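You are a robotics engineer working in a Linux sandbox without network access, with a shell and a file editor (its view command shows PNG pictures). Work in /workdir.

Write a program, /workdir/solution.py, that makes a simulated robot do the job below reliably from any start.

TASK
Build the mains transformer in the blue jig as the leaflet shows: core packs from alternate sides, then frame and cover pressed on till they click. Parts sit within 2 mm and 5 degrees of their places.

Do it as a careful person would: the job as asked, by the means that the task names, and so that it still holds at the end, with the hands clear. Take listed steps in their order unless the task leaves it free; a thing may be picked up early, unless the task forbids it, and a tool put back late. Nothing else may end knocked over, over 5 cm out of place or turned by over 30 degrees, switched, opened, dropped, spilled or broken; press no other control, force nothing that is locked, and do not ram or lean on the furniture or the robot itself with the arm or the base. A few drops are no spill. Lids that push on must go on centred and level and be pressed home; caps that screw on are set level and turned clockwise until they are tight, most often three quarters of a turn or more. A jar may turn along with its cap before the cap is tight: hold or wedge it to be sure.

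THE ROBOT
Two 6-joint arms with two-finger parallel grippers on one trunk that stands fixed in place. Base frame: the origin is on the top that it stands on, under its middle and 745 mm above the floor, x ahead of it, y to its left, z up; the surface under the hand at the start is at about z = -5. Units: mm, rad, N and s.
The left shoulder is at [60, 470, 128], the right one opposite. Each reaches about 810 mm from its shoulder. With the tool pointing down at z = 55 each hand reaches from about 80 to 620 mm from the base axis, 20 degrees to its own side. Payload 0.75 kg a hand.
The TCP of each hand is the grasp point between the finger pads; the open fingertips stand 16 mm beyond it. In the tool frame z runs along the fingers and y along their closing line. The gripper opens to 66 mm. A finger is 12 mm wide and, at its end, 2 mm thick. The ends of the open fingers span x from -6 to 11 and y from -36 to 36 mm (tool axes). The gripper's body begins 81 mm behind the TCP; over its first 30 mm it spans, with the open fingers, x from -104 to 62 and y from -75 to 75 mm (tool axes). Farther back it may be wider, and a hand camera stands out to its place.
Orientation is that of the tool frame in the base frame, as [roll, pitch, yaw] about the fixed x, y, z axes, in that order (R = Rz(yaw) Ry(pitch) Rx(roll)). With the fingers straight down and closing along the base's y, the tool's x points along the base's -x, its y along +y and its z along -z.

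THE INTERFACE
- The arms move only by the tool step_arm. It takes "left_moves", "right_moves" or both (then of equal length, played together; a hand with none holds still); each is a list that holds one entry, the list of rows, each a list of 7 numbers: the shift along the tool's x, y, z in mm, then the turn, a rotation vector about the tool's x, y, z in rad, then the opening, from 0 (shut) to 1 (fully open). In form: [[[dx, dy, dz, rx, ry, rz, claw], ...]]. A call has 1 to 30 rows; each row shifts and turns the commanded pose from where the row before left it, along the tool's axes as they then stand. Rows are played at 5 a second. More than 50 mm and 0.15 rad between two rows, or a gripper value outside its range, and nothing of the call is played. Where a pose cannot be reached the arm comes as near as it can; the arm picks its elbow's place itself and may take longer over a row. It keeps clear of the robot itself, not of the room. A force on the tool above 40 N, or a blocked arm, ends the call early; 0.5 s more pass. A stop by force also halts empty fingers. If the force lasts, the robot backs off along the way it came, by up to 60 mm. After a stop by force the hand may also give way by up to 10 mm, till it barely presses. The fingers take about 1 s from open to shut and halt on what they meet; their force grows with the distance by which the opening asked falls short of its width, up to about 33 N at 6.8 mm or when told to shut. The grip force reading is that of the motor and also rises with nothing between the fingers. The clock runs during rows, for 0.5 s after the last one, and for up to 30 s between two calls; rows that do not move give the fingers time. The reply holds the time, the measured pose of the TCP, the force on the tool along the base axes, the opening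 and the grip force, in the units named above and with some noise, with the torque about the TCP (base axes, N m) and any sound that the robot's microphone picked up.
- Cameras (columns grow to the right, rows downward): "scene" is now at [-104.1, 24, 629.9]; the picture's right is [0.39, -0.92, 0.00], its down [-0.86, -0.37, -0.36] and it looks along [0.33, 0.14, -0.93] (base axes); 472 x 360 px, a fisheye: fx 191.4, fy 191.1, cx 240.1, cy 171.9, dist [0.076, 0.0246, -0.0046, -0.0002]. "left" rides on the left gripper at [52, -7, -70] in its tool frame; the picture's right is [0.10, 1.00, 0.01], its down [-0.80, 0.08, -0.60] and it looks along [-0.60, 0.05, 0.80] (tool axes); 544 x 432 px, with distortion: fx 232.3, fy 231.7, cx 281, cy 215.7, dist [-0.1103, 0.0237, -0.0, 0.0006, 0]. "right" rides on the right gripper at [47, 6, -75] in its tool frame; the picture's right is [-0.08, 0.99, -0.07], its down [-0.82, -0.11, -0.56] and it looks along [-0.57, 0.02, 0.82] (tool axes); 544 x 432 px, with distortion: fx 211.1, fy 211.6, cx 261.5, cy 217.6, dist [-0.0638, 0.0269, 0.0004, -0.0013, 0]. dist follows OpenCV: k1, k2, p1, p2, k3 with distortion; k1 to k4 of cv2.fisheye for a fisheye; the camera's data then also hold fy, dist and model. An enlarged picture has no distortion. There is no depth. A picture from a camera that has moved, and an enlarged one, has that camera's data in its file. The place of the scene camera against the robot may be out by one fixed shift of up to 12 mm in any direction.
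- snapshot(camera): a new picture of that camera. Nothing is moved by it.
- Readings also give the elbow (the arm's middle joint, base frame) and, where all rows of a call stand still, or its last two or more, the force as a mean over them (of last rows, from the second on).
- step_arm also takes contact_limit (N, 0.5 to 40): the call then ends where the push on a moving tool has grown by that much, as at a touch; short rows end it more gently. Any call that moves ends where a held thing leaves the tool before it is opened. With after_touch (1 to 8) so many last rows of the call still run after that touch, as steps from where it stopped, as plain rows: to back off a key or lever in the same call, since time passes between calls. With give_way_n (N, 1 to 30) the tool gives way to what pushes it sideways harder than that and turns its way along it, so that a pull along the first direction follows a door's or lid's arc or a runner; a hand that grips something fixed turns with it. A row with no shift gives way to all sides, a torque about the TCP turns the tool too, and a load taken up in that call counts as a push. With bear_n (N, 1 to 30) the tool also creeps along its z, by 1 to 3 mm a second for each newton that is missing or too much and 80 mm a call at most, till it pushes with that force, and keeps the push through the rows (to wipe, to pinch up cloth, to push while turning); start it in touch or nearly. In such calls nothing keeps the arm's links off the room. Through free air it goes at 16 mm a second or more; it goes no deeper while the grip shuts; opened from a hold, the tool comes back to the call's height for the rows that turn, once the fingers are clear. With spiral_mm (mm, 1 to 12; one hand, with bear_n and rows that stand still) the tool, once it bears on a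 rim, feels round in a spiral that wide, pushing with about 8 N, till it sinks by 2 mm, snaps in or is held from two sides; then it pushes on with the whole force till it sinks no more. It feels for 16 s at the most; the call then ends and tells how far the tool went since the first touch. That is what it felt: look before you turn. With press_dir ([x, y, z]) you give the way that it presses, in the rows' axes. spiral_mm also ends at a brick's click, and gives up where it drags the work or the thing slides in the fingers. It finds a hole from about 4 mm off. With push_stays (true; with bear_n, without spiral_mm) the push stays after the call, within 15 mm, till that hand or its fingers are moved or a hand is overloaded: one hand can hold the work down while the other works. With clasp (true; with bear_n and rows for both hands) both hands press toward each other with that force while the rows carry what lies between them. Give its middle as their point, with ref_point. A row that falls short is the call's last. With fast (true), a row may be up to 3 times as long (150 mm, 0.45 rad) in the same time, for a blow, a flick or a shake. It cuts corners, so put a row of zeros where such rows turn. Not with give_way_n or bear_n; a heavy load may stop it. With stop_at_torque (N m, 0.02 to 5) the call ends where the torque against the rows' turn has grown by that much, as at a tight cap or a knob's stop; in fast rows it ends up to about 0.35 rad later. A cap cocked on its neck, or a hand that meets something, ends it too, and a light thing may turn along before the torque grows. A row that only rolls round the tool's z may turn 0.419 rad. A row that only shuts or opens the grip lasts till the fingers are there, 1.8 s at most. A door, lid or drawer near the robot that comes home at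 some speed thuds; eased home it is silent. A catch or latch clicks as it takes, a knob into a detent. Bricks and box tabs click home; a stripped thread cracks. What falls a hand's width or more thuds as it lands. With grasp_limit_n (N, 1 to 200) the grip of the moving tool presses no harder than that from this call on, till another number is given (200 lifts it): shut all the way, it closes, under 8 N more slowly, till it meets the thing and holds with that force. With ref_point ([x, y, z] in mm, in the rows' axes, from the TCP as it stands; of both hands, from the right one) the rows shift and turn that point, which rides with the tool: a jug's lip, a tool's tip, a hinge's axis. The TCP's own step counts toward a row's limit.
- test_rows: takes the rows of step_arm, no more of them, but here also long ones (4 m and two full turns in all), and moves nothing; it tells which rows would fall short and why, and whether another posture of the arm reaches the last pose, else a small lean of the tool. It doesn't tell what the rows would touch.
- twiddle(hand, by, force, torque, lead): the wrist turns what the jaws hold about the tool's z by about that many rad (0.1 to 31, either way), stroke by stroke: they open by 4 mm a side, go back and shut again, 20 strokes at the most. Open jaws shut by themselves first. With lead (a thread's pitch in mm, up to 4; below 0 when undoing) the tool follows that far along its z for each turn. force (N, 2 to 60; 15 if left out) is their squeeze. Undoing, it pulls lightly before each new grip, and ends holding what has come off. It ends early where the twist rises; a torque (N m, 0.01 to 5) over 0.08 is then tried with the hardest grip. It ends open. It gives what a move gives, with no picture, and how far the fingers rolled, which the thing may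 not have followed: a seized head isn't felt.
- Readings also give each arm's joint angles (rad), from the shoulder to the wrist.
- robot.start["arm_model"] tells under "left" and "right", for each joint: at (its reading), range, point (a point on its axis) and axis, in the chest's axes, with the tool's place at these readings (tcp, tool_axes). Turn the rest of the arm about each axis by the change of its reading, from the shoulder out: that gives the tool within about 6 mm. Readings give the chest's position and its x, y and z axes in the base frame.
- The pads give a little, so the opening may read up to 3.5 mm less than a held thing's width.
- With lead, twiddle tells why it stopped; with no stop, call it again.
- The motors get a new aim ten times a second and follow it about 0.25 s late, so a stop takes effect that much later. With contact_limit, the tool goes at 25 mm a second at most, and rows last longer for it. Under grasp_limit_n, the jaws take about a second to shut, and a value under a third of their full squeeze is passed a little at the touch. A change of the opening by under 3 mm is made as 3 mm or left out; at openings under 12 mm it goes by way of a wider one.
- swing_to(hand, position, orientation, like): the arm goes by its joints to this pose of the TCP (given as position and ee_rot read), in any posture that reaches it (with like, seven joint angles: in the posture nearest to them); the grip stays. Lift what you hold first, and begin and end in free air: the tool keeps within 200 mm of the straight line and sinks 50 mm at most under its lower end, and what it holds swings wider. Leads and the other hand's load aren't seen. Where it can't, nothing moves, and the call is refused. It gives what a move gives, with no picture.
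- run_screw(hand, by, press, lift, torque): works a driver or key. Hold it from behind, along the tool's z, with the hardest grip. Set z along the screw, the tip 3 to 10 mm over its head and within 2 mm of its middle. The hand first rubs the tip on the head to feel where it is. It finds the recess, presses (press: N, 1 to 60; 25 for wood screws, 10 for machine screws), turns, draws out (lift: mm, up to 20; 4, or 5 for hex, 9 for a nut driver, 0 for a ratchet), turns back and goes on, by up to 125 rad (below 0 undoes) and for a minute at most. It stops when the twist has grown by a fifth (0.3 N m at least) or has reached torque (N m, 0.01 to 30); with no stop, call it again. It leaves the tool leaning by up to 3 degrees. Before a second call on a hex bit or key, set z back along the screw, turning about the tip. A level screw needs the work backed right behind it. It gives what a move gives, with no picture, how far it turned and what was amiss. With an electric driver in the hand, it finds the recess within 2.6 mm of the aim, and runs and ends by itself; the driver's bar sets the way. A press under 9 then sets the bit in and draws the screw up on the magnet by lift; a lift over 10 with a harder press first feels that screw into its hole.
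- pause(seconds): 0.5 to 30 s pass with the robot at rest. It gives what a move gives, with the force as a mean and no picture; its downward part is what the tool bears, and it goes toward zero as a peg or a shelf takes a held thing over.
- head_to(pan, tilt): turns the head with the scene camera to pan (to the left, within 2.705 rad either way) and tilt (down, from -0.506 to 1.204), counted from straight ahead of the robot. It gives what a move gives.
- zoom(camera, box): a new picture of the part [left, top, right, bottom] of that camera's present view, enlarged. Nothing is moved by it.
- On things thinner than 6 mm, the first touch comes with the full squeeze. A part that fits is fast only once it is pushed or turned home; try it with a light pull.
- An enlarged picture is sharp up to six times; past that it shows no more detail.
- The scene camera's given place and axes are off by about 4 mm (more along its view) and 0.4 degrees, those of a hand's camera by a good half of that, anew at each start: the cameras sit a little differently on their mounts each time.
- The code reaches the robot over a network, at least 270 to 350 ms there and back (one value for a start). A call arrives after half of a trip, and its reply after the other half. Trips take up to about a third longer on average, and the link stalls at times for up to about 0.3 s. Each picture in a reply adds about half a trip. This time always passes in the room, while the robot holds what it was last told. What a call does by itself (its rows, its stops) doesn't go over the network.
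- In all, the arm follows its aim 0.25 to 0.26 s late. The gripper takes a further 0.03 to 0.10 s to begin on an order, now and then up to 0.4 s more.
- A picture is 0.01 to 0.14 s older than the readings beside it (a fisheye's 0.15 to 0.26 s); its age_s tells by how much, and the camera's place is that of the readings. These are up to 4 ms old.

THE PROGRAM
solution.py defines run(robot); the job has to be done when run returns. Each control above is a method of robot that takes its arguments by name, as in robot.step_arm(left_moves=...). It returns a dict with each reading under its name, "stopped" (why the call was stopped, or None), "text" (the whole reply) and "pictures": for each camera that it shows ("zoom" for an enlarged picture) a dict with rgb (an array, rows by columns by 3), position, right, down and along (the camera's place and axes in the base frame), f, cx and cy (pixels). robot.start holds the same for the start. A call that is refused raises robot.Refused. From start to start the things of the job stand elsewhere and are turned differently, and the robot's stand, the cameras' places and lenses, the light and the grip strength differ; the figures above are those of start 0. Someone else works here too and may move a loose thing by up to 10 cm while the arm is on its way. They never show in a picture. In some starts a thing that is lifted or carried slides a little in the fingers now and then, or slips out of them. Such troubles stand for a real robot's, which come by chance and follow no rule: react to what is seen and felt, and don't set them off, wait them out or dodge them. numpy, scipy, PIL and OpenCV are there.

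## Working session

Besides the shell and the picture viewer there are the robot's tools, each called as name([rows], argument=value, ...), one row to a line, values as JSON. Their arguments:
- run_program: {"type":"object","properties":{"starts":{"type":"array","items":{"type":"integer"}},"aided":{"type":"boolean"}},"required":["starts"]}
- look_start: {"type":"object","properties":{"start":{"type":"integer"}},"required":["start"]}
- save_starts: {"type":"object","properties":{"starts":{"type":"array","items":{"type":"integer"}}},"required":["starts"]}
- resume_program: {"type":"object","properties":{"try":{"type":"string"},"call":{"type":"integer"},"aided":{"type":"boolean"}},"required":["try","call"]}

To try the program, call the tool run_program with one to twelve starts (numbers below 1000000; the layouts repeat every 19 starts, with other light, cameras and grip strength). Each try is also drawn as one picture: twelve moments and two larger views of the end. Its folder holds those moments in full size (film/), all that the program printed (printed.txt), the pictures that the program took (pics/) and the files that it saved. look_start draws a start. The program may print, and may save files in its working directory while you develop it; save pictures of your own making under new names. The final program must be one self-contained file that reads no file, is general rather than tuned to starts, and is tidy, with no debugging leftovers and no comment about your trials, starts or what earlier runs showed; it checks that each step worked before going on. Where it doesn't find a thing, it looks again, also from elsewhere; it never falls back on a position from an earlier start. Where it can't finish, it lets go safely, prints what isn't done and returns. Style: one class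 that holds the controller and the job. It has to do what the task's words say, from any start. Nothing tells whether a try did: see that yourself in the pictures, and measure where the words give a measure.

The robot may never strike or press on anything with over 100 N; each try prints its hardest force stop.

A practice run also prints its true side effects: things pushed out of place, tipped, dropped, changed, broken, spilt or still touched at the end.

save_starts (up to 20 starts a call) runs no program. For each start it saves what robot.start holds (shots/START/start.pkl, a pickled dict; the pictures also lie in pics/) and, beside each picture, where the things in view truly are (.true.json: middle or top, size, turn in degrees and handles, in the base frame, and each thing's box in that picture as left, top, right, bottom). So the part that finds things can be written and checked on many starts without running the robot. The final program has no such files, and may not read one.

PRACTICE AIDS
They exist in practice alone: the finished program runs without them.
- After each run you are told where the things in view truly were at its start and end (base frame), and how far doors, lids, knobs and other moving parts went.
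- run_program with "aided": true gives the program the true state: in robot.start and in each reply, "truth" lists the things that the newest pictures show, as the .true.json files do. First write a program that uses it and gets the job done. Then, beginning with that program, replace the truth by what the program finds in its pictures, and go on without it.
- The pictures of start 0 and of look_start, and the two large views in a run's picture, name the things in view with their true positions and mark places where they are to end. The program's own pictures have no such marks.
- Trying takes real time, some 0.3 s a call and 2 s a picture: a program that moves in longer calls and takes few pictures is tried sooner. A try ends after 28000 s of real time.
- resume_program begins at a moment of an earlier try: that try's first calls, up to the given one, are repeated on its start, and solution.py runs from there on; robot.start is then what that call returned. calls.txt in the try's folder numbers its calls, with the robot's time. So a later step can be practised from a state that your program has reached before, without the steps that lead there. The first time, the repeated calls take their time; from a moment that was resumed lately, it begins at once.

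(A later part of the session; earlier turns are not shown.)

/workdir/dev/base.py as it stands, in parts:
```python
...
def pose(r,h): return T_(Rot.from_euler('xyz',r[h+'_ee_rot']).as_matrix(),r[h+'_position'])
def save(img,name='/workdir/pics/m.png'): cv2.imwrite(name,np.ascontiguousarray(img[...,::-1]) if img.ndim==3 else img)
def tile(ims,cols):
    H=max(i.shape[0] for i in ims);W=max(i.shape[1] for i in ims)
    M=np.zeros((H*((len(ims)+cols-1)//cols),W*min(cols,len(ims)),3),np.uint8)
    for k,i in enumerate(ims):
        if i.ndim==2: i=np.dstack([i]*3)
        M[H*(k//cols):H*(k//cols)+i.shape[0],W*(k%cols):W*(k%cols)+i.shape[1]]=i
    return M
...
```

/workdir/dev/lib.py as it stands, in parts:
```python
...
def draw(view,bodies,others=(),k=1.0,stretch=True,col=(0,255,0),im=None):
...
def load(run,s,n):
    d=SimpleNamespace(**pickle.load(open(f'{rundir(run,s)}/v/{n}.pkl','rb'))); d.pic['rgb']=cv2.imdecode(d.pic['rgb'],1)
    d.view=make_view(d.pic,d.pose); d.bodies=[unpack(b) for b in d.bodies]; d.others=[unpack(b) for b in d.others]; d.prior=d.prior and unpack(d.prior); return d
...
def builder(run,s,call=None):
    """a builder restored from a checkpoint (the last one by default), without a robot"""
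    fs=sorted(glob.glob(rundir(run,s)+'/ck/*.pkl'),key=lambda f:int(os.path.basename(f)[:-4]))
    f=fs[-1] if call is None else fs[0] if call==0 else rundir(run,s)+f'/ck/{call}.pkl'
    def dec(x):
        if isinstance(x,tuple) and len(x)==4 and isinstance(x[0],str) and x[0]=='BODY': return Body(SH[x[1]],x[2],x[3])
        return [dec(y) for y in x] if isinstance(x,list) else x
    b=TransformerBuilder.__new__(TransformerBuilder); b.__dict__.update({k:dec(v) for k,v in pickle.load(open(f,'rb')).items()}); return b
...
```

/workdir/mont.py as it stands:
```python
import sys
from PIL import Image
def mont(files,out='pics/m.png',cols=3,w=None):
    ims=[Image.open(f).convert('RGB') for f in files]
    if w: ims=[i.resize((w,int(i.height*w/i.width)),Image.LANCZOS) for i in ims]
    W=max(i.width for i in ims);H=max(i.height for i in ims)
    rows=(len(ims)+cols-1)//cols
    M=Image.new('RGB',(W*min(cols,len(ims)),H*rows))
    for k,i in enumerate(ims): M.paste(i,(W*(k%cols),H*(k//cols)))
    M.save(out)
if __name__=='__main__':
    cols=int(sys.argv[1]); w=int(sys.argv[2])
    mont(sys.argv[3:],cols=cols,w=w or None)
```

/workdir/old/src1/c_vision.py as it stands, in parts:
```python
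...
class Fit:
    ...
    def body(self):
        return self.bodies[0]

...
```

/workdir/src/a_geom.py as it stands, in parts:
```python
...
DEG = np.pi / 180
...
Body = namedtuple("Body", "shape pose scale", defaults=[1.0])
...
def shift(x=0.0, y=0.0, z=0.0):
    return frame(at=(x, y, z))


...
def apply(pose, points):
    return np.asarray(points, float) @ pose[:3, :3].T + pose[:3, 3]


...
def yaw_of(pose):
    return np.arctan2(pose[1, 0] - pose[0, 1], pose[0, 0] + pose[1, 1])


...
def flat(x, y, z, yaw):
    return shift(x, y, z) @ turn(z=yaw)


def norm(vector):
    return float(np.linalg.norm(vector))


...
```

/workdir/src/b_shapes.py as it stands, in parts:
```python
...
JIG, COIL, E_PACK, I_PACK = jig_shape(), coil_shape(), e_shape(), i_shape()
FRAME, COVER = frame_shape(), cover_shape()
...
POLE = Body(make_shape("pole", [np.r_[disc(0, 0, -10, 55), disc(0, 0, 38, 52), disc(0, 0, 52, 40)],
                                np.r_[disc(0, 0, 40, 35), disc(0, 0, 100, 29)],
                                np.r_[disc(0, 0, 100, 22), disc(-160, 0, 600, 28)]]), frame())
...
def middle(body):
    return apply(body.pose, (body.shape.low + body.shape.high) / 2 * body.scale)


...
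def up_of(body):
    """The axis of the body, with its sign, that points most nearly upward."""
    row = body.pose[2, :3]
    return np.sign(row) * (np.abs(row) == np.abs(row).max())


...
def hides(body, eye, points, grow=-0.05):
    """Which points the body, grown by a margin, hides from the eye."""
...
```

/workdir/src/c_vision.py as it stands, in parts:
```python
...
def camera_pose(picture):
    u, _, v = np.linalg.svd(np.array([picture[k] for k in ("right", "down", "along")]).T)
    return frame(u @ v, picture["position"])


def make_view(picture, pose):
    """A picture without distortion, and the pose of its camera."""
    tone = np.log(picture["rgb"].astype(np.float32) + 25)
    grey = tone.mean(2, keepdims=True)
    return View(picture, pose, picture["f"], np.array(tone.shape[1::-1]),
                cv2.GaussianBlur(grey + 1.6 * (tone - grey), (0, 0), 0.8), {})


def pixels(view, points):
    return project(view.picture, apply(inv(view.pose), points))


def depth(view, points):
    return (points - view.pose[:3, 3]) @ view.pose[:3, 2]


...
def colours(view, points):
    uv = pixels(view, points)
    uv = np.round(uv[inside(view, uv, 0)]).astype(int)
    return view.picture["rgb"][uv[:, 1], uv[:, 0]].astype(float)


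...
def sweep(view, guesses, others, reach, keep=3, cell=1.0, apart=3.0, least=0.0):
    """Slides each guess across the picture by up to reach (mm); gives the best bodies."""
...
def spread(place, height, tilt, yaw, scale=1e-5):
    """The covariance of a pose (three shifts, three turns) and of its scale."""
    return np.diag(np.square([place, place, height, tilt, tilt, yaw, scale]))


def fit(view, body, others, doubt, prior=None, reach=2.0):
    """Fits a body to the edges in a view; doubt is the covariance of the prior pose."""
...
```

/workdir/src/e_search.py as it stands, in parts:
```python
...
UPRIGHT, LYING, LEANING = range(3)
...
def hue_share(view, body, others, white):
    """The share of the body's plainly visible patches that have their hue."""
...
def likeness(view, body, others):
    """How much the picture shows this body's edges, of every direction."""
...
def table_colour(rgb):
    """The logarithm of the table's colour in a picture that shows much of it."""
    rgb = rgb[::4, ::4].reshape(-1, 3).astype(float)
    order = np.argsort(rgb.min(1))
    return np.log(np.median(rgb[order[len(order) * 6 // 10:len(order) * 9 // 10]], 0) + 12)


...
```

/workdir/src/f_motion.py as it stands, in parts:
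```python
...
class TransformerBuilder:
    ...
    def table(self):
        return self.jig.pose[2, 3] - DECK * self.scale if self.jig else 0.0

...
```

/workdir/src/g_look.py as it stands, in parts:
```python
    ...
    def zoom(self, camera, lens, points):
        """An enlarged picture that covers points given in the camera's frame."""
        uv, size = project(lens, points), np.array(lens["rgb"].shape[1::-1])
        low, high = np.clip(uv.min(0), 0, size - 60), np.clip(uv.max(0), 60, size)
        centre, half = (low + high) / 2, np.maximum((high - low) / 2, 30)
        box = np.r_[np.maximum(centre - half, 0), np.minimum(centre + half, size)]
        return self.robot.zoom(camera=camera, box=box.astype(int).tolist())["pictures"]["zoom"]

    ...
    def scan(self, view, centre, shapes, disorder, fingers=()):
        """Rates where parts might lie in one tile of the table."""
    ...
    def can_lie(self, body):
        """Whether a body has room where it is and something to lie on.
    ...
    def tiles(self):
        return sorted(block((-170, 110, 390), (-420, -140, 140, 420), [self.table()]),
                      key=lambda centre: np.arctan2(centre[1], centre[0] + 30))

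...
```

View /workdir/pics/m.png

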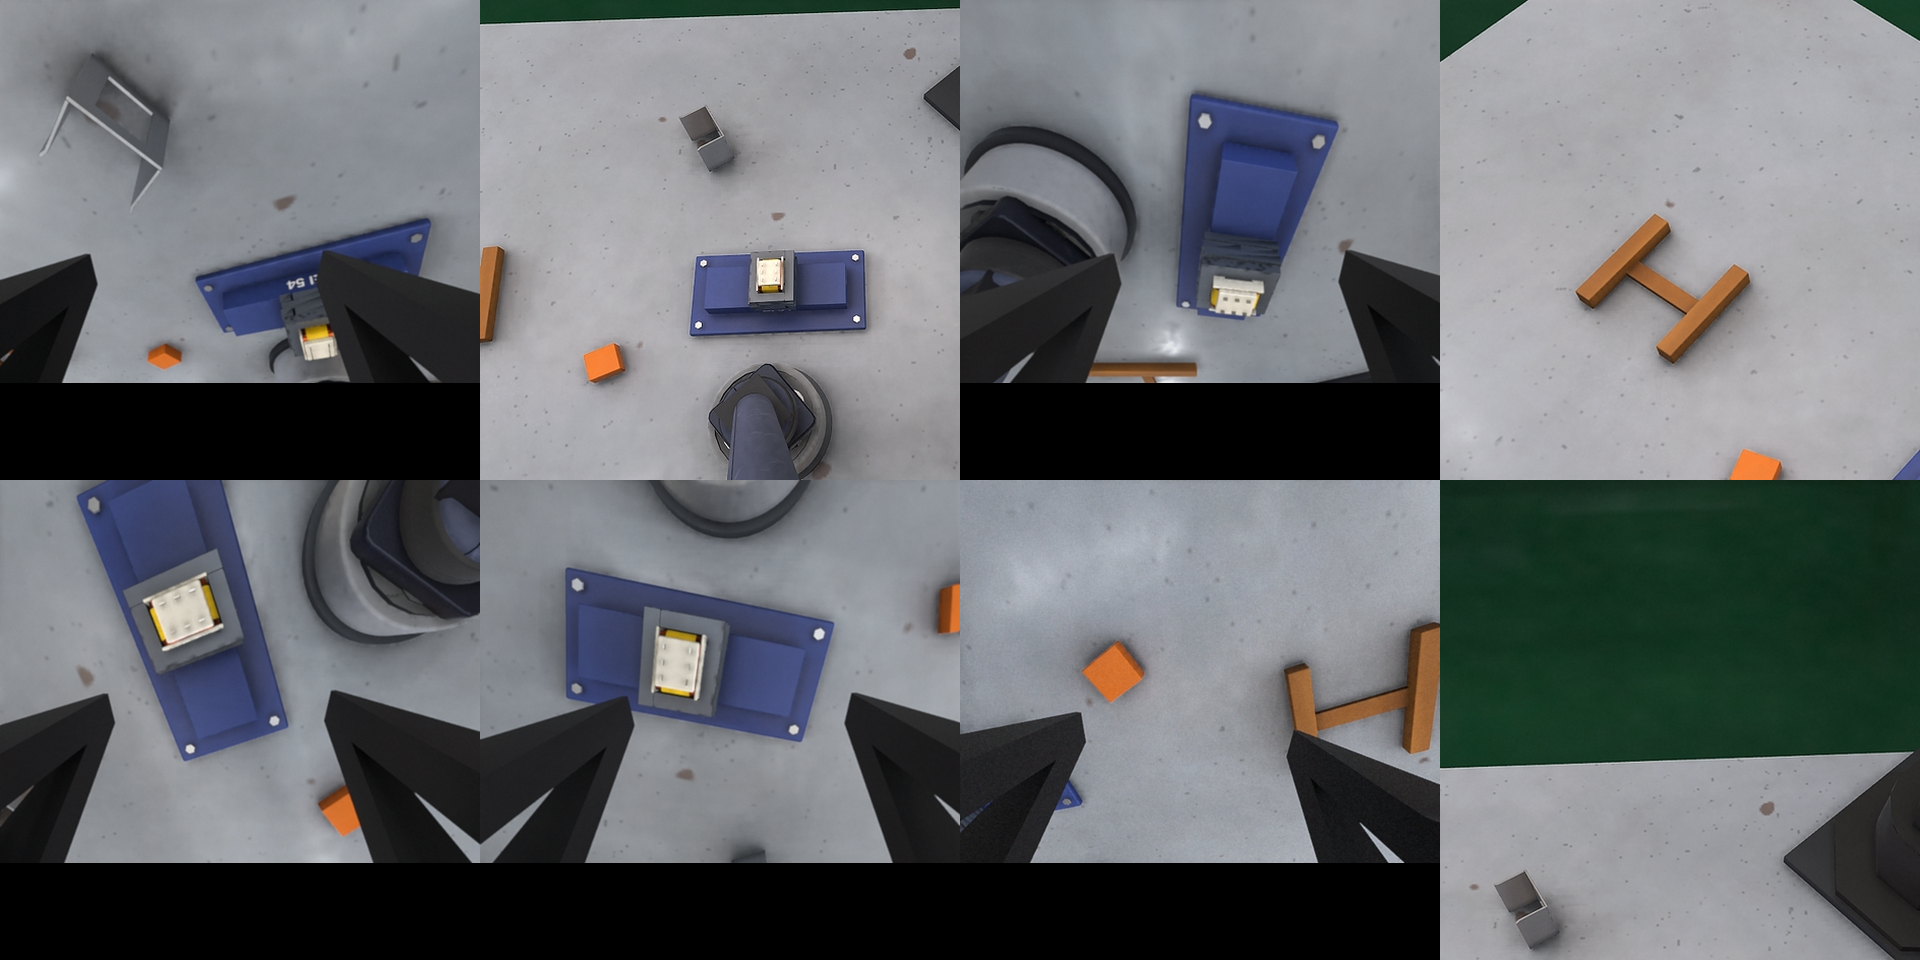

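```bash
cd /workdir && cat dev/base.py | head -40; cat src/c_vision.py
```

```text
import numpy as np, cv2, pickle, json
from scipy.spatial.transform import Rotation as Rot
def T_(R=None,p=None):
    T=np.eye(4)
    if R is not None: T[:3,:3]=R
    if p is not None: T[:3,3]=p
    return T
def inv(T): return T_(T[:3,:3].T,-T[:3,:3].T@T[:3,3])
def rv(v): return Rot.from_rotvec(v).as_matrix()
def Rz(a): return rv([0,0,a])
def Ry(a): return rv([0,a,0])
def Rx(a): return rv([a,0,0])
def log(R): return Rot.from_matrix(R[:3,:3]).as_rotvec()
def ap(T,P): return np.asarray(P,float)@T[:3,:3].T+T[:3,3]
DOWN=np.diag([-1.,1,-1])
def camT(pic):
    R=np.array([pic['right'],pic['down'],pic['along']],float).T
    u,_,v=np.linalg.svd(R)
    return T_(u@v,pic['position'])
def proj_cam(pic,P):
    P=np.asarray(P,float); x,y,z=P[...,0],P[...,1],P[...,2]
    m=pic.get('model'); fy=pic.get('fy',pic['f'])
    if m=='fisheye':
        k=pic['dist']; r=np.hypot(x,y)+1e-9; t=np.arctan2(r,z); t2=t*t
        d=t*(1+t2*(k[0]+t2*(k[1]+t2*(k[2]+t2*k[3]))))/r
        a,b=x*d,y*d
    else:
        z=np.maximum(z,1e-3); a,b=x/z,y/z
        if m is not None:
            k=pic['dist']; r2=a*a+b*b; s=1+r2*(k[0]+r2*(k[1]+r2*k[4]))
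            a,b=a*s+2*k[2]*a*b+k[3]*(r2+2*a*a),b*s+k[2]*(r2+2*b*b)+2*k[3]*a*b
    return np.stack([pic['f']*a+pic['cx'],fy*b+pic['cy']],-1)
def proj(pic,P): return proj_cam(pic,ap(inv(camT(pic)),P))
def rays_cam(pic,uv):
    uv=np.asarray(uv,float).reshape(-1,1,2); m=pic.get('model')
    K=np.array([[pic['f'],0,pic['cx']],[0,pic.get('fy',pic['f']),pic['cy']],[0,0,1]])
    if m=='fisheye': n=cv2.fisheye.undistortPoints(uv,K,np.array(pic['dist']))
    else: n=cv2.undistortPoints(uv,K,np.array(pic['dist']) if m else None)
    n=n.reshape(-1,2); return np.c_[n,np.ones(len(n))]
def onplane(pic,uv,z):
# ------------------------------------------------------------------ vision

BINS = 12


def project(picture, points):
    """Pixels of points given in the camera's own frame, with its distortion."""
    x, y, z = np.moveaxis(np.asarray(points, float), -1, 0)
    k = picture.get("dist")
    if picture.get("model") == "fisheye":
        radius = np.hypot(x, y) + 1e-9
        angle = np.arctan2(radius, z)
        gain = angle * np.polyval([*k[::-1], 1], angle ** 2) / radius
    else:
        gain = 1 / np.maximum(z, 1.0)
        if k is not None:
            square = np.minimum((x * x + y * y) * gain ** 2, 4)
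            gain = gain * (1 + k[0] * square + k[1] * square ** 2)
    return np.stack([picture["f"] * gain * x + picture["cx"],
                     picture.get("fy", picture["f"]) * gain * y + picture["cy"]], -1)


def camera_pose(picture):
    u, _, v = np.linalg.svd(np.array([picture[k] for k in ("right", "down", "along")]).T)
    return frame(u @ v, picture["position"])


def make_view(picture, pose):
    """A picture without distortion, and the pose of its camera."""
    tone = np.log(picture["rgb"].astype(np.float32) + 25)
    grey = tone.mean(2, keepdims=True)
    return View(picture, pose, picture["f"], np.array(tone.shape[1::-1]),
                cv2.GaussianBlur(grey + 1.6 * (tone - grey), (0, 0), 0.8), {})


def pixels(view, points):
    return project(view.picture, apply(inv(view.pose), points))


def depth(view, points):
    return (points - view.pose[:3, 3]) @ view.pose[:3, 2]


def density(view, body):
    """Pixels to a mm at the body."""
    return view.f / max(depth(view, middle(body)), 40)


def inside(view, uv, border=3):
    return ((uv > border) & (uv < view.size - 1 - border)).all(-1)


def colours(view, points):
    uv = pixels(view, points)
    uv = np.round(uv[inside(view, uv, 0)]).astype(int)
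    return view.picture["rgb"][uv[:, 1], uv[:, 0]].astype(float)


def across(view, points, tangents):
    """Pixels, unit normals in the picture, and pixels to a mm along each edge."""
    uv = pixels(view, points)
    along = pixels(view, points + 0.1 * tangents) - uv
    length = norms(along) + 1e-9
    return uv, along[:, ::-1] * [-1, 1] / length[:, None], 10 * length


def outline(view, body, others=(), clip=True, apart=0.0):
    """Points and tangents of the body's edges that the camera can see past the others.

    Creases that run within apart (pixels) of a contour are left out.
    """
    eye = view.pose[:3, 3]
    points, tangents, keep = edges(body, eye)
    sight = (points - eye) / norms(points - eye)[:, None]
    keep &= (depth(view, points) > 15) & (inside(view, pixels(view, points)) | (not clip))
    keep &= np.abs((sight * tangents).sum(1)) < 0.97
    for other, grow in [(body, -0.05)] + [(b, b.shape.halo) for b in others]:
        keep[keep] = ~hides(other, eye, points[keep], grow)
    points, tangents, sight = points[keep], tangents[keep], sight[keep]
    if not (apart and len(points)):
        return points, tangents
    crease = hides(body, eye, points + 0.8 * sight, -0.02)
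    uv, normals, stretch = across(view, points, tangents)
    to = uv[~crease] - uv[crease][:, None]
    normal = normals[crease][:, None]
    beside = ((np.abs((normals[~crease] * normal).sum(2)) > 0.95)
              & (np.abs((to * normal).sum(2)) < apart)
              & (np.abs((to[..., ::-1] * normal) @ [1, -1]) < 1.5 * stretch[crease, None] + 1))
    crease[crease] = beside.any(1)
    return points[~crease], tangents[~crease]


def crossings(view, uv, normals, stretch, reach):
    """Offsets (pixels) and strengths (0 to 1) of the picture's edges along each normal."""
    steps = np.arange(-reach - 2, reach + 3, dtype=np.float32)
    along = normals[:, ::-1] * [1, -1] * np.clip(0.45 * stretch, 0.8, 3.5)[:, None]
    profile = 0
    for tap in range(-2, 3):
        grid = (uv + tap * along)[:, None] + steps[:, None] * normals[:, None]
        profile = profile + cv2.remap(view.tone, grid.astype(np.float32), None,
                                      cv2.INTER_LINEAR, borderMode=cv2.BORDER_REPLICATE)
    slope = norms(profile[:, 2:] - profile[:, :-2]) / 10
    base = cv2.morphologyEx(slope, cv2.MORPH_OPEN, np.ones((1, 9), np.uint8))[:, 1:-1]
    before, here, after = slope[:, :-2], slope[:, 1:-1], slope[:, 2:]
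    peak = (here > before) & (here >= after)
    rise = (here - 0.7 * base) ** 2
    offsets = peak * 0.5 * (after - before) / (np.abs(2 * here - before - after) + 1e-9)
    return steps[2:-2] + offsets, peak * rise / (rise + 0.012 ** 2)


def edge_maps(view, shrink):
    """For each direction, how strongly an edge of it passes each coarse pixel."""
    if shrink not in view.maps:
        tone = cv2.GaussianBlur(view.tone, (0, 0), 1.0 if shrink > 2 else 0.6)
        gx, gy = cv2.Sobel(tone, cv2.CV_32F, 1, 0) / 8, cv2.Sobel(tone, cv2.CV_32F, 0, 1) / 8
        xx, yy, xy = (gx * gx).sum(2), (gy * gy).sum(2), (gx * gy).sum(2)
        slope, angle = np.sqrt(xx + yy), 0.5 * np.arctan2(2 * xy, xx - yy)
        rows, cols = np.indices(slope.shape, np.float32)
        near, far = [[cv2.remap(slope, cols + d * np.cos(angle), rows + d * np.sin(angle),
                                cv2.INTER_LINEAR, borderMode=cv2.BORDER_REPLICATE)
                      for d in both(step)] for step in (1.6, 4.0)]
        rise = np.maximum(slope - np.minimum(*far), 0) ** 2
        strength = (slope >= np.maximum(*near)) * rise / (rise + 0.008 ** 2)
        width, height = view.size // shrink
        maps = []
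        for way in np.arange(BINS, dtype=np.float32) * np.float32(np.pi / BINS):
            thin = strength * np.exp(9 * (np.cos(2 * (angle - way)) - 1))
            thick = cv2.dilate(thin, np.ones((shrink | 1, shrink | 1), np.uint8))
            small = cv2.resize(thick[:height * shrink, :width * shrink], (width, height),
                               interpolation=cv2.INTER_AREA)
            maps.append(cv2.GaussianBlur(small, (0, 0), 0.7))
        view.maps[shrink] = np.array(maps)
    return view.maps[shrink]


def orange_flattened(view):
    """The view with nothing but the outlines of orange things."""
    warmth = np.clip(view.tone[..., :1] - view.tone[..., 2:], 0.3, 0.9)
    return view._replace(tone=warmth.repeat(3, 2), maps=view.maps.setdefault("orange", {}))


def sweep(view, guesses, others, reach, keep=3, cell=1.0, apart=3.0, least=0.0):
    """Slides each guess across the picture by up to reach (mm); gives the best bodies."""
    view = orange_flattened(view) if guesses[0].shape is COVER else view
    fine = density(view, guesses[0])
    shrink = int(np.clip(round(fine * cell), 1, 8))
    span = int(np.ceil(reach * fine / shrink))
    maps = np.pad(edge_maps(view, shrink), ((0, 0), (2 * span, 2 * span), (2 * span, 2 * span)))
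    found = []
    for body in guesses:
        points, tangents = outline(view, body, others, clip=False)
        if len(points) < 8:
            continue
        pick = slice(None, None, max(1, len(points) // 120))
        uv, normals, _ = across(view, points[pick], tangents[pick])
        ways = np.round(np.arctan2(normals[:, 1], normals[:, 0]) * BINS / np.pi).astype(int) % BINS
        total = np.zeros((2 * span + 1, 2 * span + 1), np.float32)
        for (col, row), way in zip(np.floor((uv + 0.5) / shrink).astype(int) + span, ways):
            if 0 <= col < maps.shape[2] - 2 * span and 0 <= row < maps.shape[1] - 2 * span:
                total += maps[way, row:row + 2 * span + 1, col:col + 2 * span + 1]
        stride = view.pose[:3, :2] * shrink * depth(view, points).mean() / view.f
        for _ in range(2):
            row, col = np.unravel_index(total.argmax(), total.shape)
            found.append((total[row, col] / len(uv),
                          moved(body, frame(at=stride @ [col - span, row - span]))))
            total[max(row - 2, 0):row + 3, max(col - 2, 0):col + 3] = 0
    best = []
    for score, body in sorted(found, key=lambda item: -item[0]):
        if len(best) == keep or score < least:
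            break
        if all(np.abs(corners(body) - corners(b)).max() > apart for b in best):
            best.append(body)
    return best


def spread(place, height, tilt, yaw, scale=1e-5):
    """The covariance of a pose (three shifts, three turns) and of its scale."""
    return np.diag(np.square([place, place, height, tilt, tilt, yaw, scale]))


def fit(view, body, others, doubt, prior=None, reach=2.0):
    """Fits a body to the edges in a view; doubt is the covariance of the prior pose."""
    prior = body if prior is None else placed(body, prior)
    stiffness = np.linalg.inv(doubt)
    for wide, narrow in ((reach, reach / 2), (reach / 2, reach / 5), (reach / 5, 0)):
        points, tangents = outline(view, body, others, apart=2.5 + 1.5 * wide * density(view, body))
        if len(points) < 8:
            return Fit(body, 0.0, stiffness)
        uv, normals, stretch = across(view, points, tangents)
        local = apply(inv(view.pose), points)
        fine = view.f / local[:, 2]
        slant = -(normals * local[:, :2]).sum(1) / local[:, 2]
        pull = (np.c_[normals, slant] * fine[:, None]) @ view.pose[:3, :3].T
        lever = points - body.pose[:3, 3]
        rates = np.c_[pull, np.cross(lever, pull), (lever * pull).sum(1)]
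        offsets, strengths = crossings(view, uv, normals, stretch,
                                       int(np.clip(2.2 * wide * np.median(fine), 6, 60)))
        share = np.clip(stretch / fine, 0.2, 1)
        strayed = np.r_[gap(prior.pose, body.pose), np.log(body.scale / prior.scale)]
        step = np.zeros(7)
        for blur in np.linspace(wide, narrow, 8):
            sigma = np.hypot(0.7, (0.6 * blur + 0.12) * fine)
            miss = offsets - (rates @ step)[:, None]
            likely = strengths * np.exp(-0.5 * (miss / sigma[:, None]) ** 2)
            mass = likely.sum(1)
            weight = share * mass / (mass + 0.25) / sigma ** 2
            information = (rates.T * weight) @ rates
            drive = rates.T @ (weight * (likely * miss).sum(1) / (mass + 1e-9))
            step += np.linalg.solve(information + stiffness, drive - stiffness @ (strayed + step))
        body = Body(body.shape, nudged(body.pose, step), body.scale * np.exp(step[6]))
    return Fit(body, np.average(likely.max(1), weights=share), information)
```

```bash
cd /workdir && grep -n "def loadpic" -A6 dev/base.py; cat > dev/f206.py <<'EOF'
from lib import *
def pic(n):
    f=f'/workdir/runs/052_start206/pics/{n}_zoom'
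    d=json.load(open(f+'.json')); d['rgb']=cv2.imread(f+'.png')[...,::-1].copy(); return d
b=builder(51,187); print(b.jig.pose[:3,3],yaw_of(b.jig.pose)/DEG,b.scale,b.table())
b.built=b.built[:9]; b.loose=[]
p=pic(1044); v=make_view(p,camera_pose(p))
g=[Body(JIG,flat(98,-86,18,a*DEG),s) for a in (46,48,50,52) for s in (.95,.98,1.01)]
f=max((fit(v,x,[POLE],spread(20,0.5,0.003,0.1,0.05),reach=4) for x in sweep(v,g,[POLE],30,3,2)),key=lambda f:f.support)
b.jig=f.body; b.scale=0.97; print(f.support,f.body.pose[:3,3],f.body.scale,b.table())
b.fixtures=b.fixtures[:3]
ims=[]
for n,c in ((1044,(110,-140)),(1045,(390,-420)),(1048,(390,-140))):
    p=pic(n); v=make_view(p,camera_pose(p)); t=time.time()
    found=sorted(b.scan(v,np.r_[c,b.table()],[FRAME],LYING),key=lambda x:-x[0])
    print(n,time.time()-t)
    for s,x in found[:6]: print('  %.2f'%s,middle(x),up_of(x),'like %.2f hue %.2f'%(likeness(v,x,[]),hue_share(v,x,[],table_colour(p['rgb']))),b.can_lie(x))
    ims.append(draw(v,[x for s,x in found[:2]]))
save(tile(ims,3))
EOF
python dev/f206.py
```

```text
48:def loadpic(path):
49-    path=path.replace('.png','').replace('.json','')
50-    d=json.load(open(path+'.json')); d['rgb']=cv2.imread(path+'.png')[...,::-1].copy(); return d
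51-def pose(r,h): return T_(Rot.from_euler('xyz',r[h+'_ee_rot']).as_matrix(),r[h+'_position'])
52-def save(img,name='/workdir/pics/m.png'): cv2.imwrite(name,np.ascontiguousarray(img[...,::-1]) if img.ndim==3 else img)
53-def tile(ims,cols):
54-    H=max(i.shape[0] for i in ims);W=max(i.shape[1] for i in ims)
[100.62 -86.19  18.4 ] 48.63966127068781 0.9325224077065389 -9.30069722151666
0.720598964254831 [ 96.08 -90.98  18.9 ] 0.933014231874649 -9.90887290580757
1044 2.104271650314331
  0.60 [  25.77 -125.95   16.28] [ 0.  1. -0.] like 0.47 hue 0.89 False
  0.34 [ 275.27 -182.33   15.6 ] [-1.  0. -0.] like 0.34 hue 1.00 True
  0.26 [  15.1  -162.57   15.6 ] [-1.  0.  0.] like 0.25 hue 1.00 True
  0.24 [   2.81 -163.58   15.6 ] [-1. -0. -0.] like 0.18 hue 1.00 True
  0.22 [  11.65 -157.32   16.28] [ 0.  1. -0.] like 0.20 hue 1.00 True
  0.17 [  52.47 -137.31   15.6 ] [-1.  0. -0.] like 0.57 hue 0.00 False
1045 1.0224223136901855
  0.27 [ 293.41 -390.85   16.28] [ 0.  1. -0.] like 0.27 hue 1.00 True
  0.23 [ 315.71 -364.94   16.28] [ 0.  1. -0.] like 0.22 hue 1.00 True
  0.10 [ 338.33 -338.42   16.28] [-0.  1.  0.] like 0.31 hue 0.00 True
  0.08 [ 340.26 -397.04   15.6 ] [-1. -0. -0.] like 0.27 hue 0.00 True
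  0.08 [ 276.75 -486.24    7.21] [ 0. -0. -1.] like 0.25 hue 0.00 True
  0.08 [ 263.35 -500.83    7.21] [-0. -0. -1.] like 0.25 hue 0.00 True
1048 1.5498852729797363
  0.43 [ 284.75 -138.79   16.28] [-0.  1.  0.] like 0.52 hue 0.57 True
  0.40 [ 284.76 -138.76   16.28] [0. 1. 0.] like 0.53 hue 0.57 True
  0.32 [ 335.32 -155.24   15.6 ] [-1. -0. -0.] like 0.36 hue 1.00 True
  0.32 [ 335.63 -154.61   15.6 ] [-1.  0. -0.] like 0.26 hue 1.00 True
  0.26 [ 322.54 -151.43   15.6 ] [-1. -0.  0.] like 0.34 hue 0.67 True
  0.26 [ 292.65 -142.32   15.6 ] [-1. -0. -0.] like 0.48 hue 0.33 True
```

View /workdir/pics/m.png

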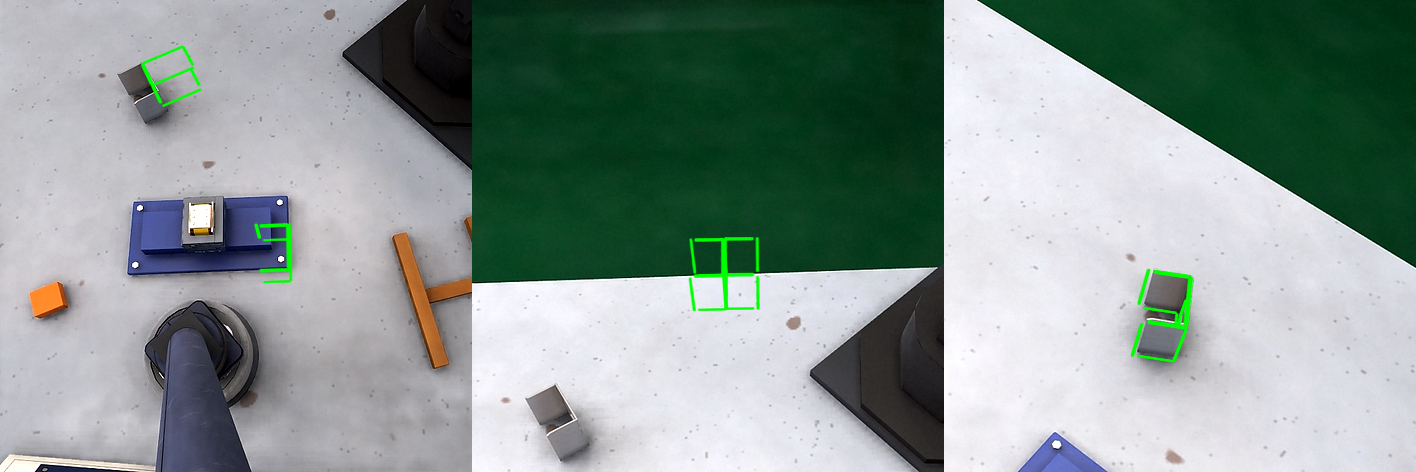

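```bash
cd /workdir && sed -i 's/b.scale=0.97;/b.scale=0.935;/' dev/f206.py && cat >> dev/f206.py <<'EOF'
x=found[0][1]; white=table_colour(p['rgb'])
for hue,points in x.shape.patches.items():
    P=apply(x.pose,points*x.scale); vis=~hides(x,v.pose[:3,3],P,-0.3)
    print(hue,[(q.round(0).tolist(),(np.log(c+12)-white).mean().round(2)) for q,c in zip(points[vis],colours(v,P[vis]))])
EOF
python dev/f206.py | tail -10
```

```text
  0.08 [ 340.02 -395.54   15.72] [-1. -0. -0.] like 0.26 hue 0.00 True
1048 1.4616093635559082
  0.49 [ 288.99 -140.9    16.38] [-0.  1.  0.] like 0.40 hue 1.00 True
  0.46 [ 286.34 -138.54   16.38] [ 0.  1. -0.] like 0.51 hue 0.78 True
  0.39 [ 334.55 -153.95   15.72] [-1.  0.  0.] like 0.33 hue 1.00 True
  0.35 [ 290.89 -142.99   15.72] [-1. -0.  0.] like 0.46 hue 0.67 True
  0.35 [ 290.89 -142.98   15.72] [-1.  0.  0.] like 0.46 hue 0.67 True
  0.34 [ 288.69 -142.38   16.38] [-0.  1.  0.] like 0.29 hue 1.00 True
grey [([-20.0, -22.0, 34.0], np.float64(-0.9)), ([-20.0, -22.0, 35.0], np.float64(-0.55)), ([-20.0, -8.0, 35.0], np.float64(-0.27)), ([-20.0, 8.0, 35.0], np.float64(-0.3)), ([-20.0, 22.0, 34.0], np.float64(-0.56)), ([-20.0, 22.0, 35.0], np.float64(-0.43)), ([20.0, -22.0, 35.0], np.float64(-0.28)), ([20.0, -8.0, 35.0], np.float64(-0.26)), ([20.0, 8.0, 35.0], np.float64(-0.24)), ([20.0, 22.0, 34.0], np.float64(-0.39)), ([20.0, 22.0, 35.0], np.float64(-0.25)), ([-6.0, -22.0, 35.0], np.float64(-0.22)), ([-6.0, 22.0, 34.0], np.float64(-0.59)), ([-6.0, 22.0, 35.0], np.float64(-0.58)), ([6.0, -22.0, 35.0], np.float64(-0.24)), ([6.0, 22.0, 34.0], np.float64(-0.58)), ([6.0, 22.0, 35.0], np.float64(-0.66))]
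shaded [([25.0, -20.0, 8.0], np.float64(-0.6)), ([25.0, -20.0, 18.0], np.float64(-0.58)), ([25.0, -20.0, 28.0], np.float64(-0.58)), ([25.0, 0.0, 8.0], np.float64(-0.55)), ([25.0, 0.0, 18.0], np.float64(-0.54)), ([25.0, 0.0, 28.0], np.float64(-0.54)), ([25.0, 20.0, 8.0], np.float64(-0.5)), ([25.0, 20.0, 18.0], np.float64(-0.48)), ([25.0, 20.0, 28.0], np.float64(-0.54))]
```

```bash
cd /workdir && P=runs/052_start206/pics; ls $P | grep zoom.png | sort -n | awk -F_ '$1>1200 {printf "%s ", $1}'; python mont.py 4 400 $P/982_zoom.png $P/1002_zoom.png $P/1006_zoom.png $P/1065_zoom.png $P/1080_zoom.png $P/1087_zoom.png $P/1153_zoom.png $P/1161_zoom.png  $P/1249_zoom.png $P/1255_zoom.png $P/1327_zoom.png $P/1333_zoom.png 2>&1 | tail -1
```

```text
1201 1204 1205 1208 1209 1212 1213 1216 1219 1220 1225 1229 1233 1237 1243 1250 1256 1260 1265 1270 1275 1281 1287 1292 1293 1296 1299 1300 1303 1304 1307 1308 1311 1314 1315 1320 1324 1329 1333 1338 1343 1348 1354 1360 1365 1366 1369 1372 1373 1376 1377 1380 1381 1384 1387 1388 1393 1397 1401 1405 1410 1415 1419 1425 1430 1436 FileNotFoundError: [Errno 2] No such file or directory: 'runs/052_start206/pics/1249_zoom.png'
```

```bash
cd /workdir && P=runs/052_start206/pics; python mont.py 4 360 $P/982_zoom.png $P/1002_zoom.png $P/1006_zoom.png $P/1065_zoom.png $P/1080_zoom.png $P/1087_zoom.png $P/1153_zoom.png $P/1161_zoom.png  $P/1250_zoom.png $P/1256_zoom.png $P/1324_zoom.png $P/1329_zoom.png 2>&1 | tail -1
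```

```text
(no output)
```

View /workdir/pics/m.png

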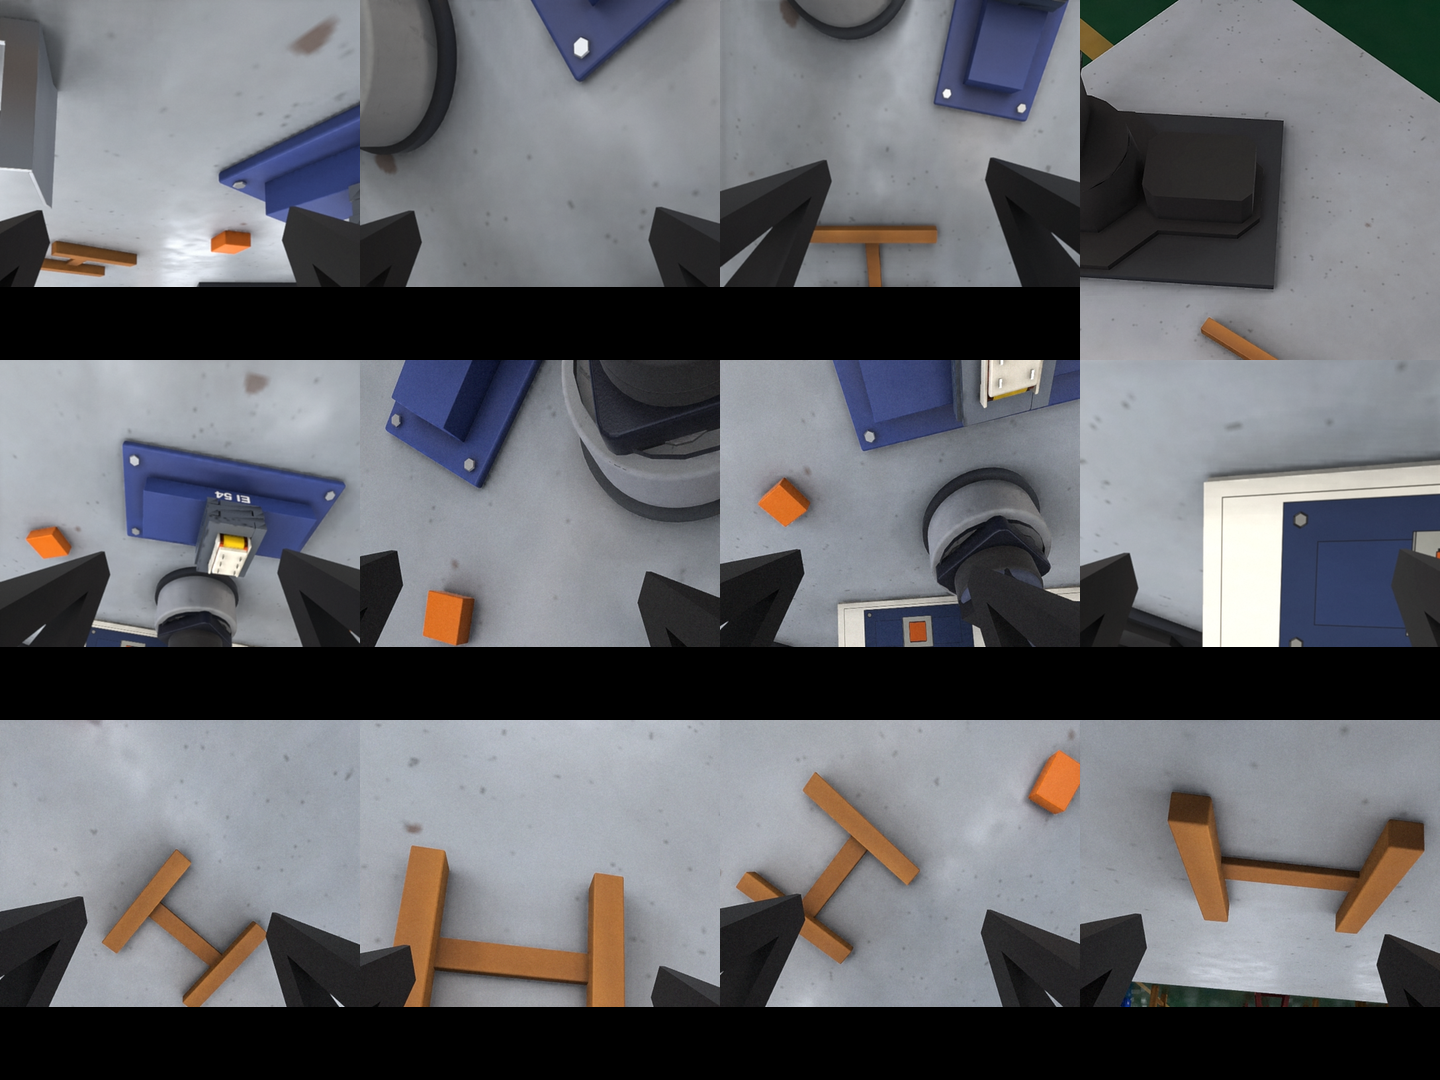

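```bash
cd /workdir && cat > dev/f206b.py <<'EOF'
from lib import *
def pic(n):
    f=f'/workdir/runs/052_start206/pics/{n:03d}_zoom'
    d=json.load(open(f+'.json')); d['rgb']=cv2.imread(f+'.png')[...,::-1].copy(); return d
b=builder(51,187); b.built=b.built[:9]; b.scale=.935; print([ (x.shape.name,middle(x)) for x in b.loose])
b.scene_fix=shift(100.6-96.1,-86.2+91)
N=[1037,1038,1041,1044,1045,1048,1049,1052,1053,1056,1059,1060]
N2=sorted(int(os.path.basename(f).split('_')[0]) for f in glob.glob('/workdir/runs/052_start206/pics/*zoom.png')); print([n for n in N2 if n<130])
found=[]
for n in [1041,1044,1045,1048,1049,1052,1053,1056,1059,1060,1037,1038]:
    p=pic(n); v=make_view(p,b.scene_fix@camera_pose(p))
    c=min(b.tiles(),key=lambda c:norm(pixels(v,c)-v.size/2)+1e4*(depth(v,c)<0))
    f=b.scan(v,c,[FRAME],LYING); found+=f; print(n,c,len(f),v.size)
for s,x in sorted(found,key=lambda x:-x[0])[:25]: print('  %.2f'%s,middle(x),up_of(x),b.can_lie(x))
save(tile([pic(n)['rgb'] for n in N],4))
EOF
python dev/f206b.py
```

```text
[('long rest', array([-129.06, -240.24,   -2.21])), ('short rest', array([333.13, 168.94,  -1.98]))]
[10, 16, 17, 21, 26, 30, 37, 38, 42, 46, 51, 56, 57, 61, 64, 65, 69, 70, 73, 74, 77, 80, 81, 88, 92, 100, 107, 112, 118, 121, 124, 127, 129]
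1041 [ 110.   -420.     -9.37] 18 [472 472]
1044 [ 110.   -140.     -9.37] 23 [472 472]
1045 [ 390.   -420.     -9.37] 15 [472 472]
1048 [ 390.   -140.     -9.37] 22 [472 472]
1049 [390.   140.    -9.37] 24 [472 472]
1052 [110.   140.    -9.37] 17 [472 472]
1053 [390.   420.    -9.37] 4 [472 472]
1056 [110.   420.    -9.37] 9 [472 472]
1059 [-170.    420.     -9.37] 6 [472 472]
1060 [-170.    140.     -9.37] 6 [472 472]
1037 [-170.   -140.     -9.37] 23 [472 472]
1038 [-170.   -420.     -9.37] 24 [472 472]
  0.57 [  29.44 -121.     15.87] [-0.  1. -0.] False
  0.49 [-125.51  375.53   15.22] [-1.  0. -0.] True
  0.49 [-139.42 -368.3    15.22] [-1.  0.  0.] True
  0.48 [-139.33 -368.38   15.22] [-1. -0. -0.] True
  0.47 [ 242.2  -129.2    15.87] [-0.  1. -0.] True
  0.47 [-137.91 -349.57   15.22] [-1.  0.  0.] True
  0.45 [  30.86 -113.3    15.87] [-0.  1.  0.] False
  0.45 [ 50.97 157.87  15.22] [-1.  0. -0.] True
  0.45 [-147.83 -376.36   15.22] [-1. -0.  0.] True
  0.44 [-148.76 -509.94   15.87] [ 0.  1. -0.] True
  0.44 [ 290.69 -135.22   15.87] [0. 1. 0.] True
  0.42 [ 290.92 -133.86   15.87] [-0.  1.  0.] True
  0.41 [341.36 150.89  15.22] [-1.  0. -0.] True
  0.40 [29.96 19.75 15.22] [-1.  0.  0.] False
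  0.40 [323.02 141.89  15.22] [-1.  0.  0.] True
  0.39 [ 339.35 -149.26   15.22] [-1.  0.  0.] True
  0.39 [ 339.35 -149.28   15.22] [-1.  0.  0.] True
  0.38 [323.05 141.89  15.22] [-1. -0. -0.] True
  0.38 [-137.56 -367.68   15.22] [-1.  0.  0.] True
  0.38 [324.48 129.35  15.22] [-1. -0.  0.] True
  0.38 [-146.49 -393.11   15.22] [-1.  0. -0.] True
  0.37 [ 290.48 -137.06   15.87] [0. 1. 0.] True
  0.37 [-131.95  270.07   15.22] [-1. -0. -0.] True
  0.37 [-244.47  164.72   15.22] [-1.  0.  0.] True
  0.37 [-147.91 -380.07   15.22] [-1.  0. -0.] True
```

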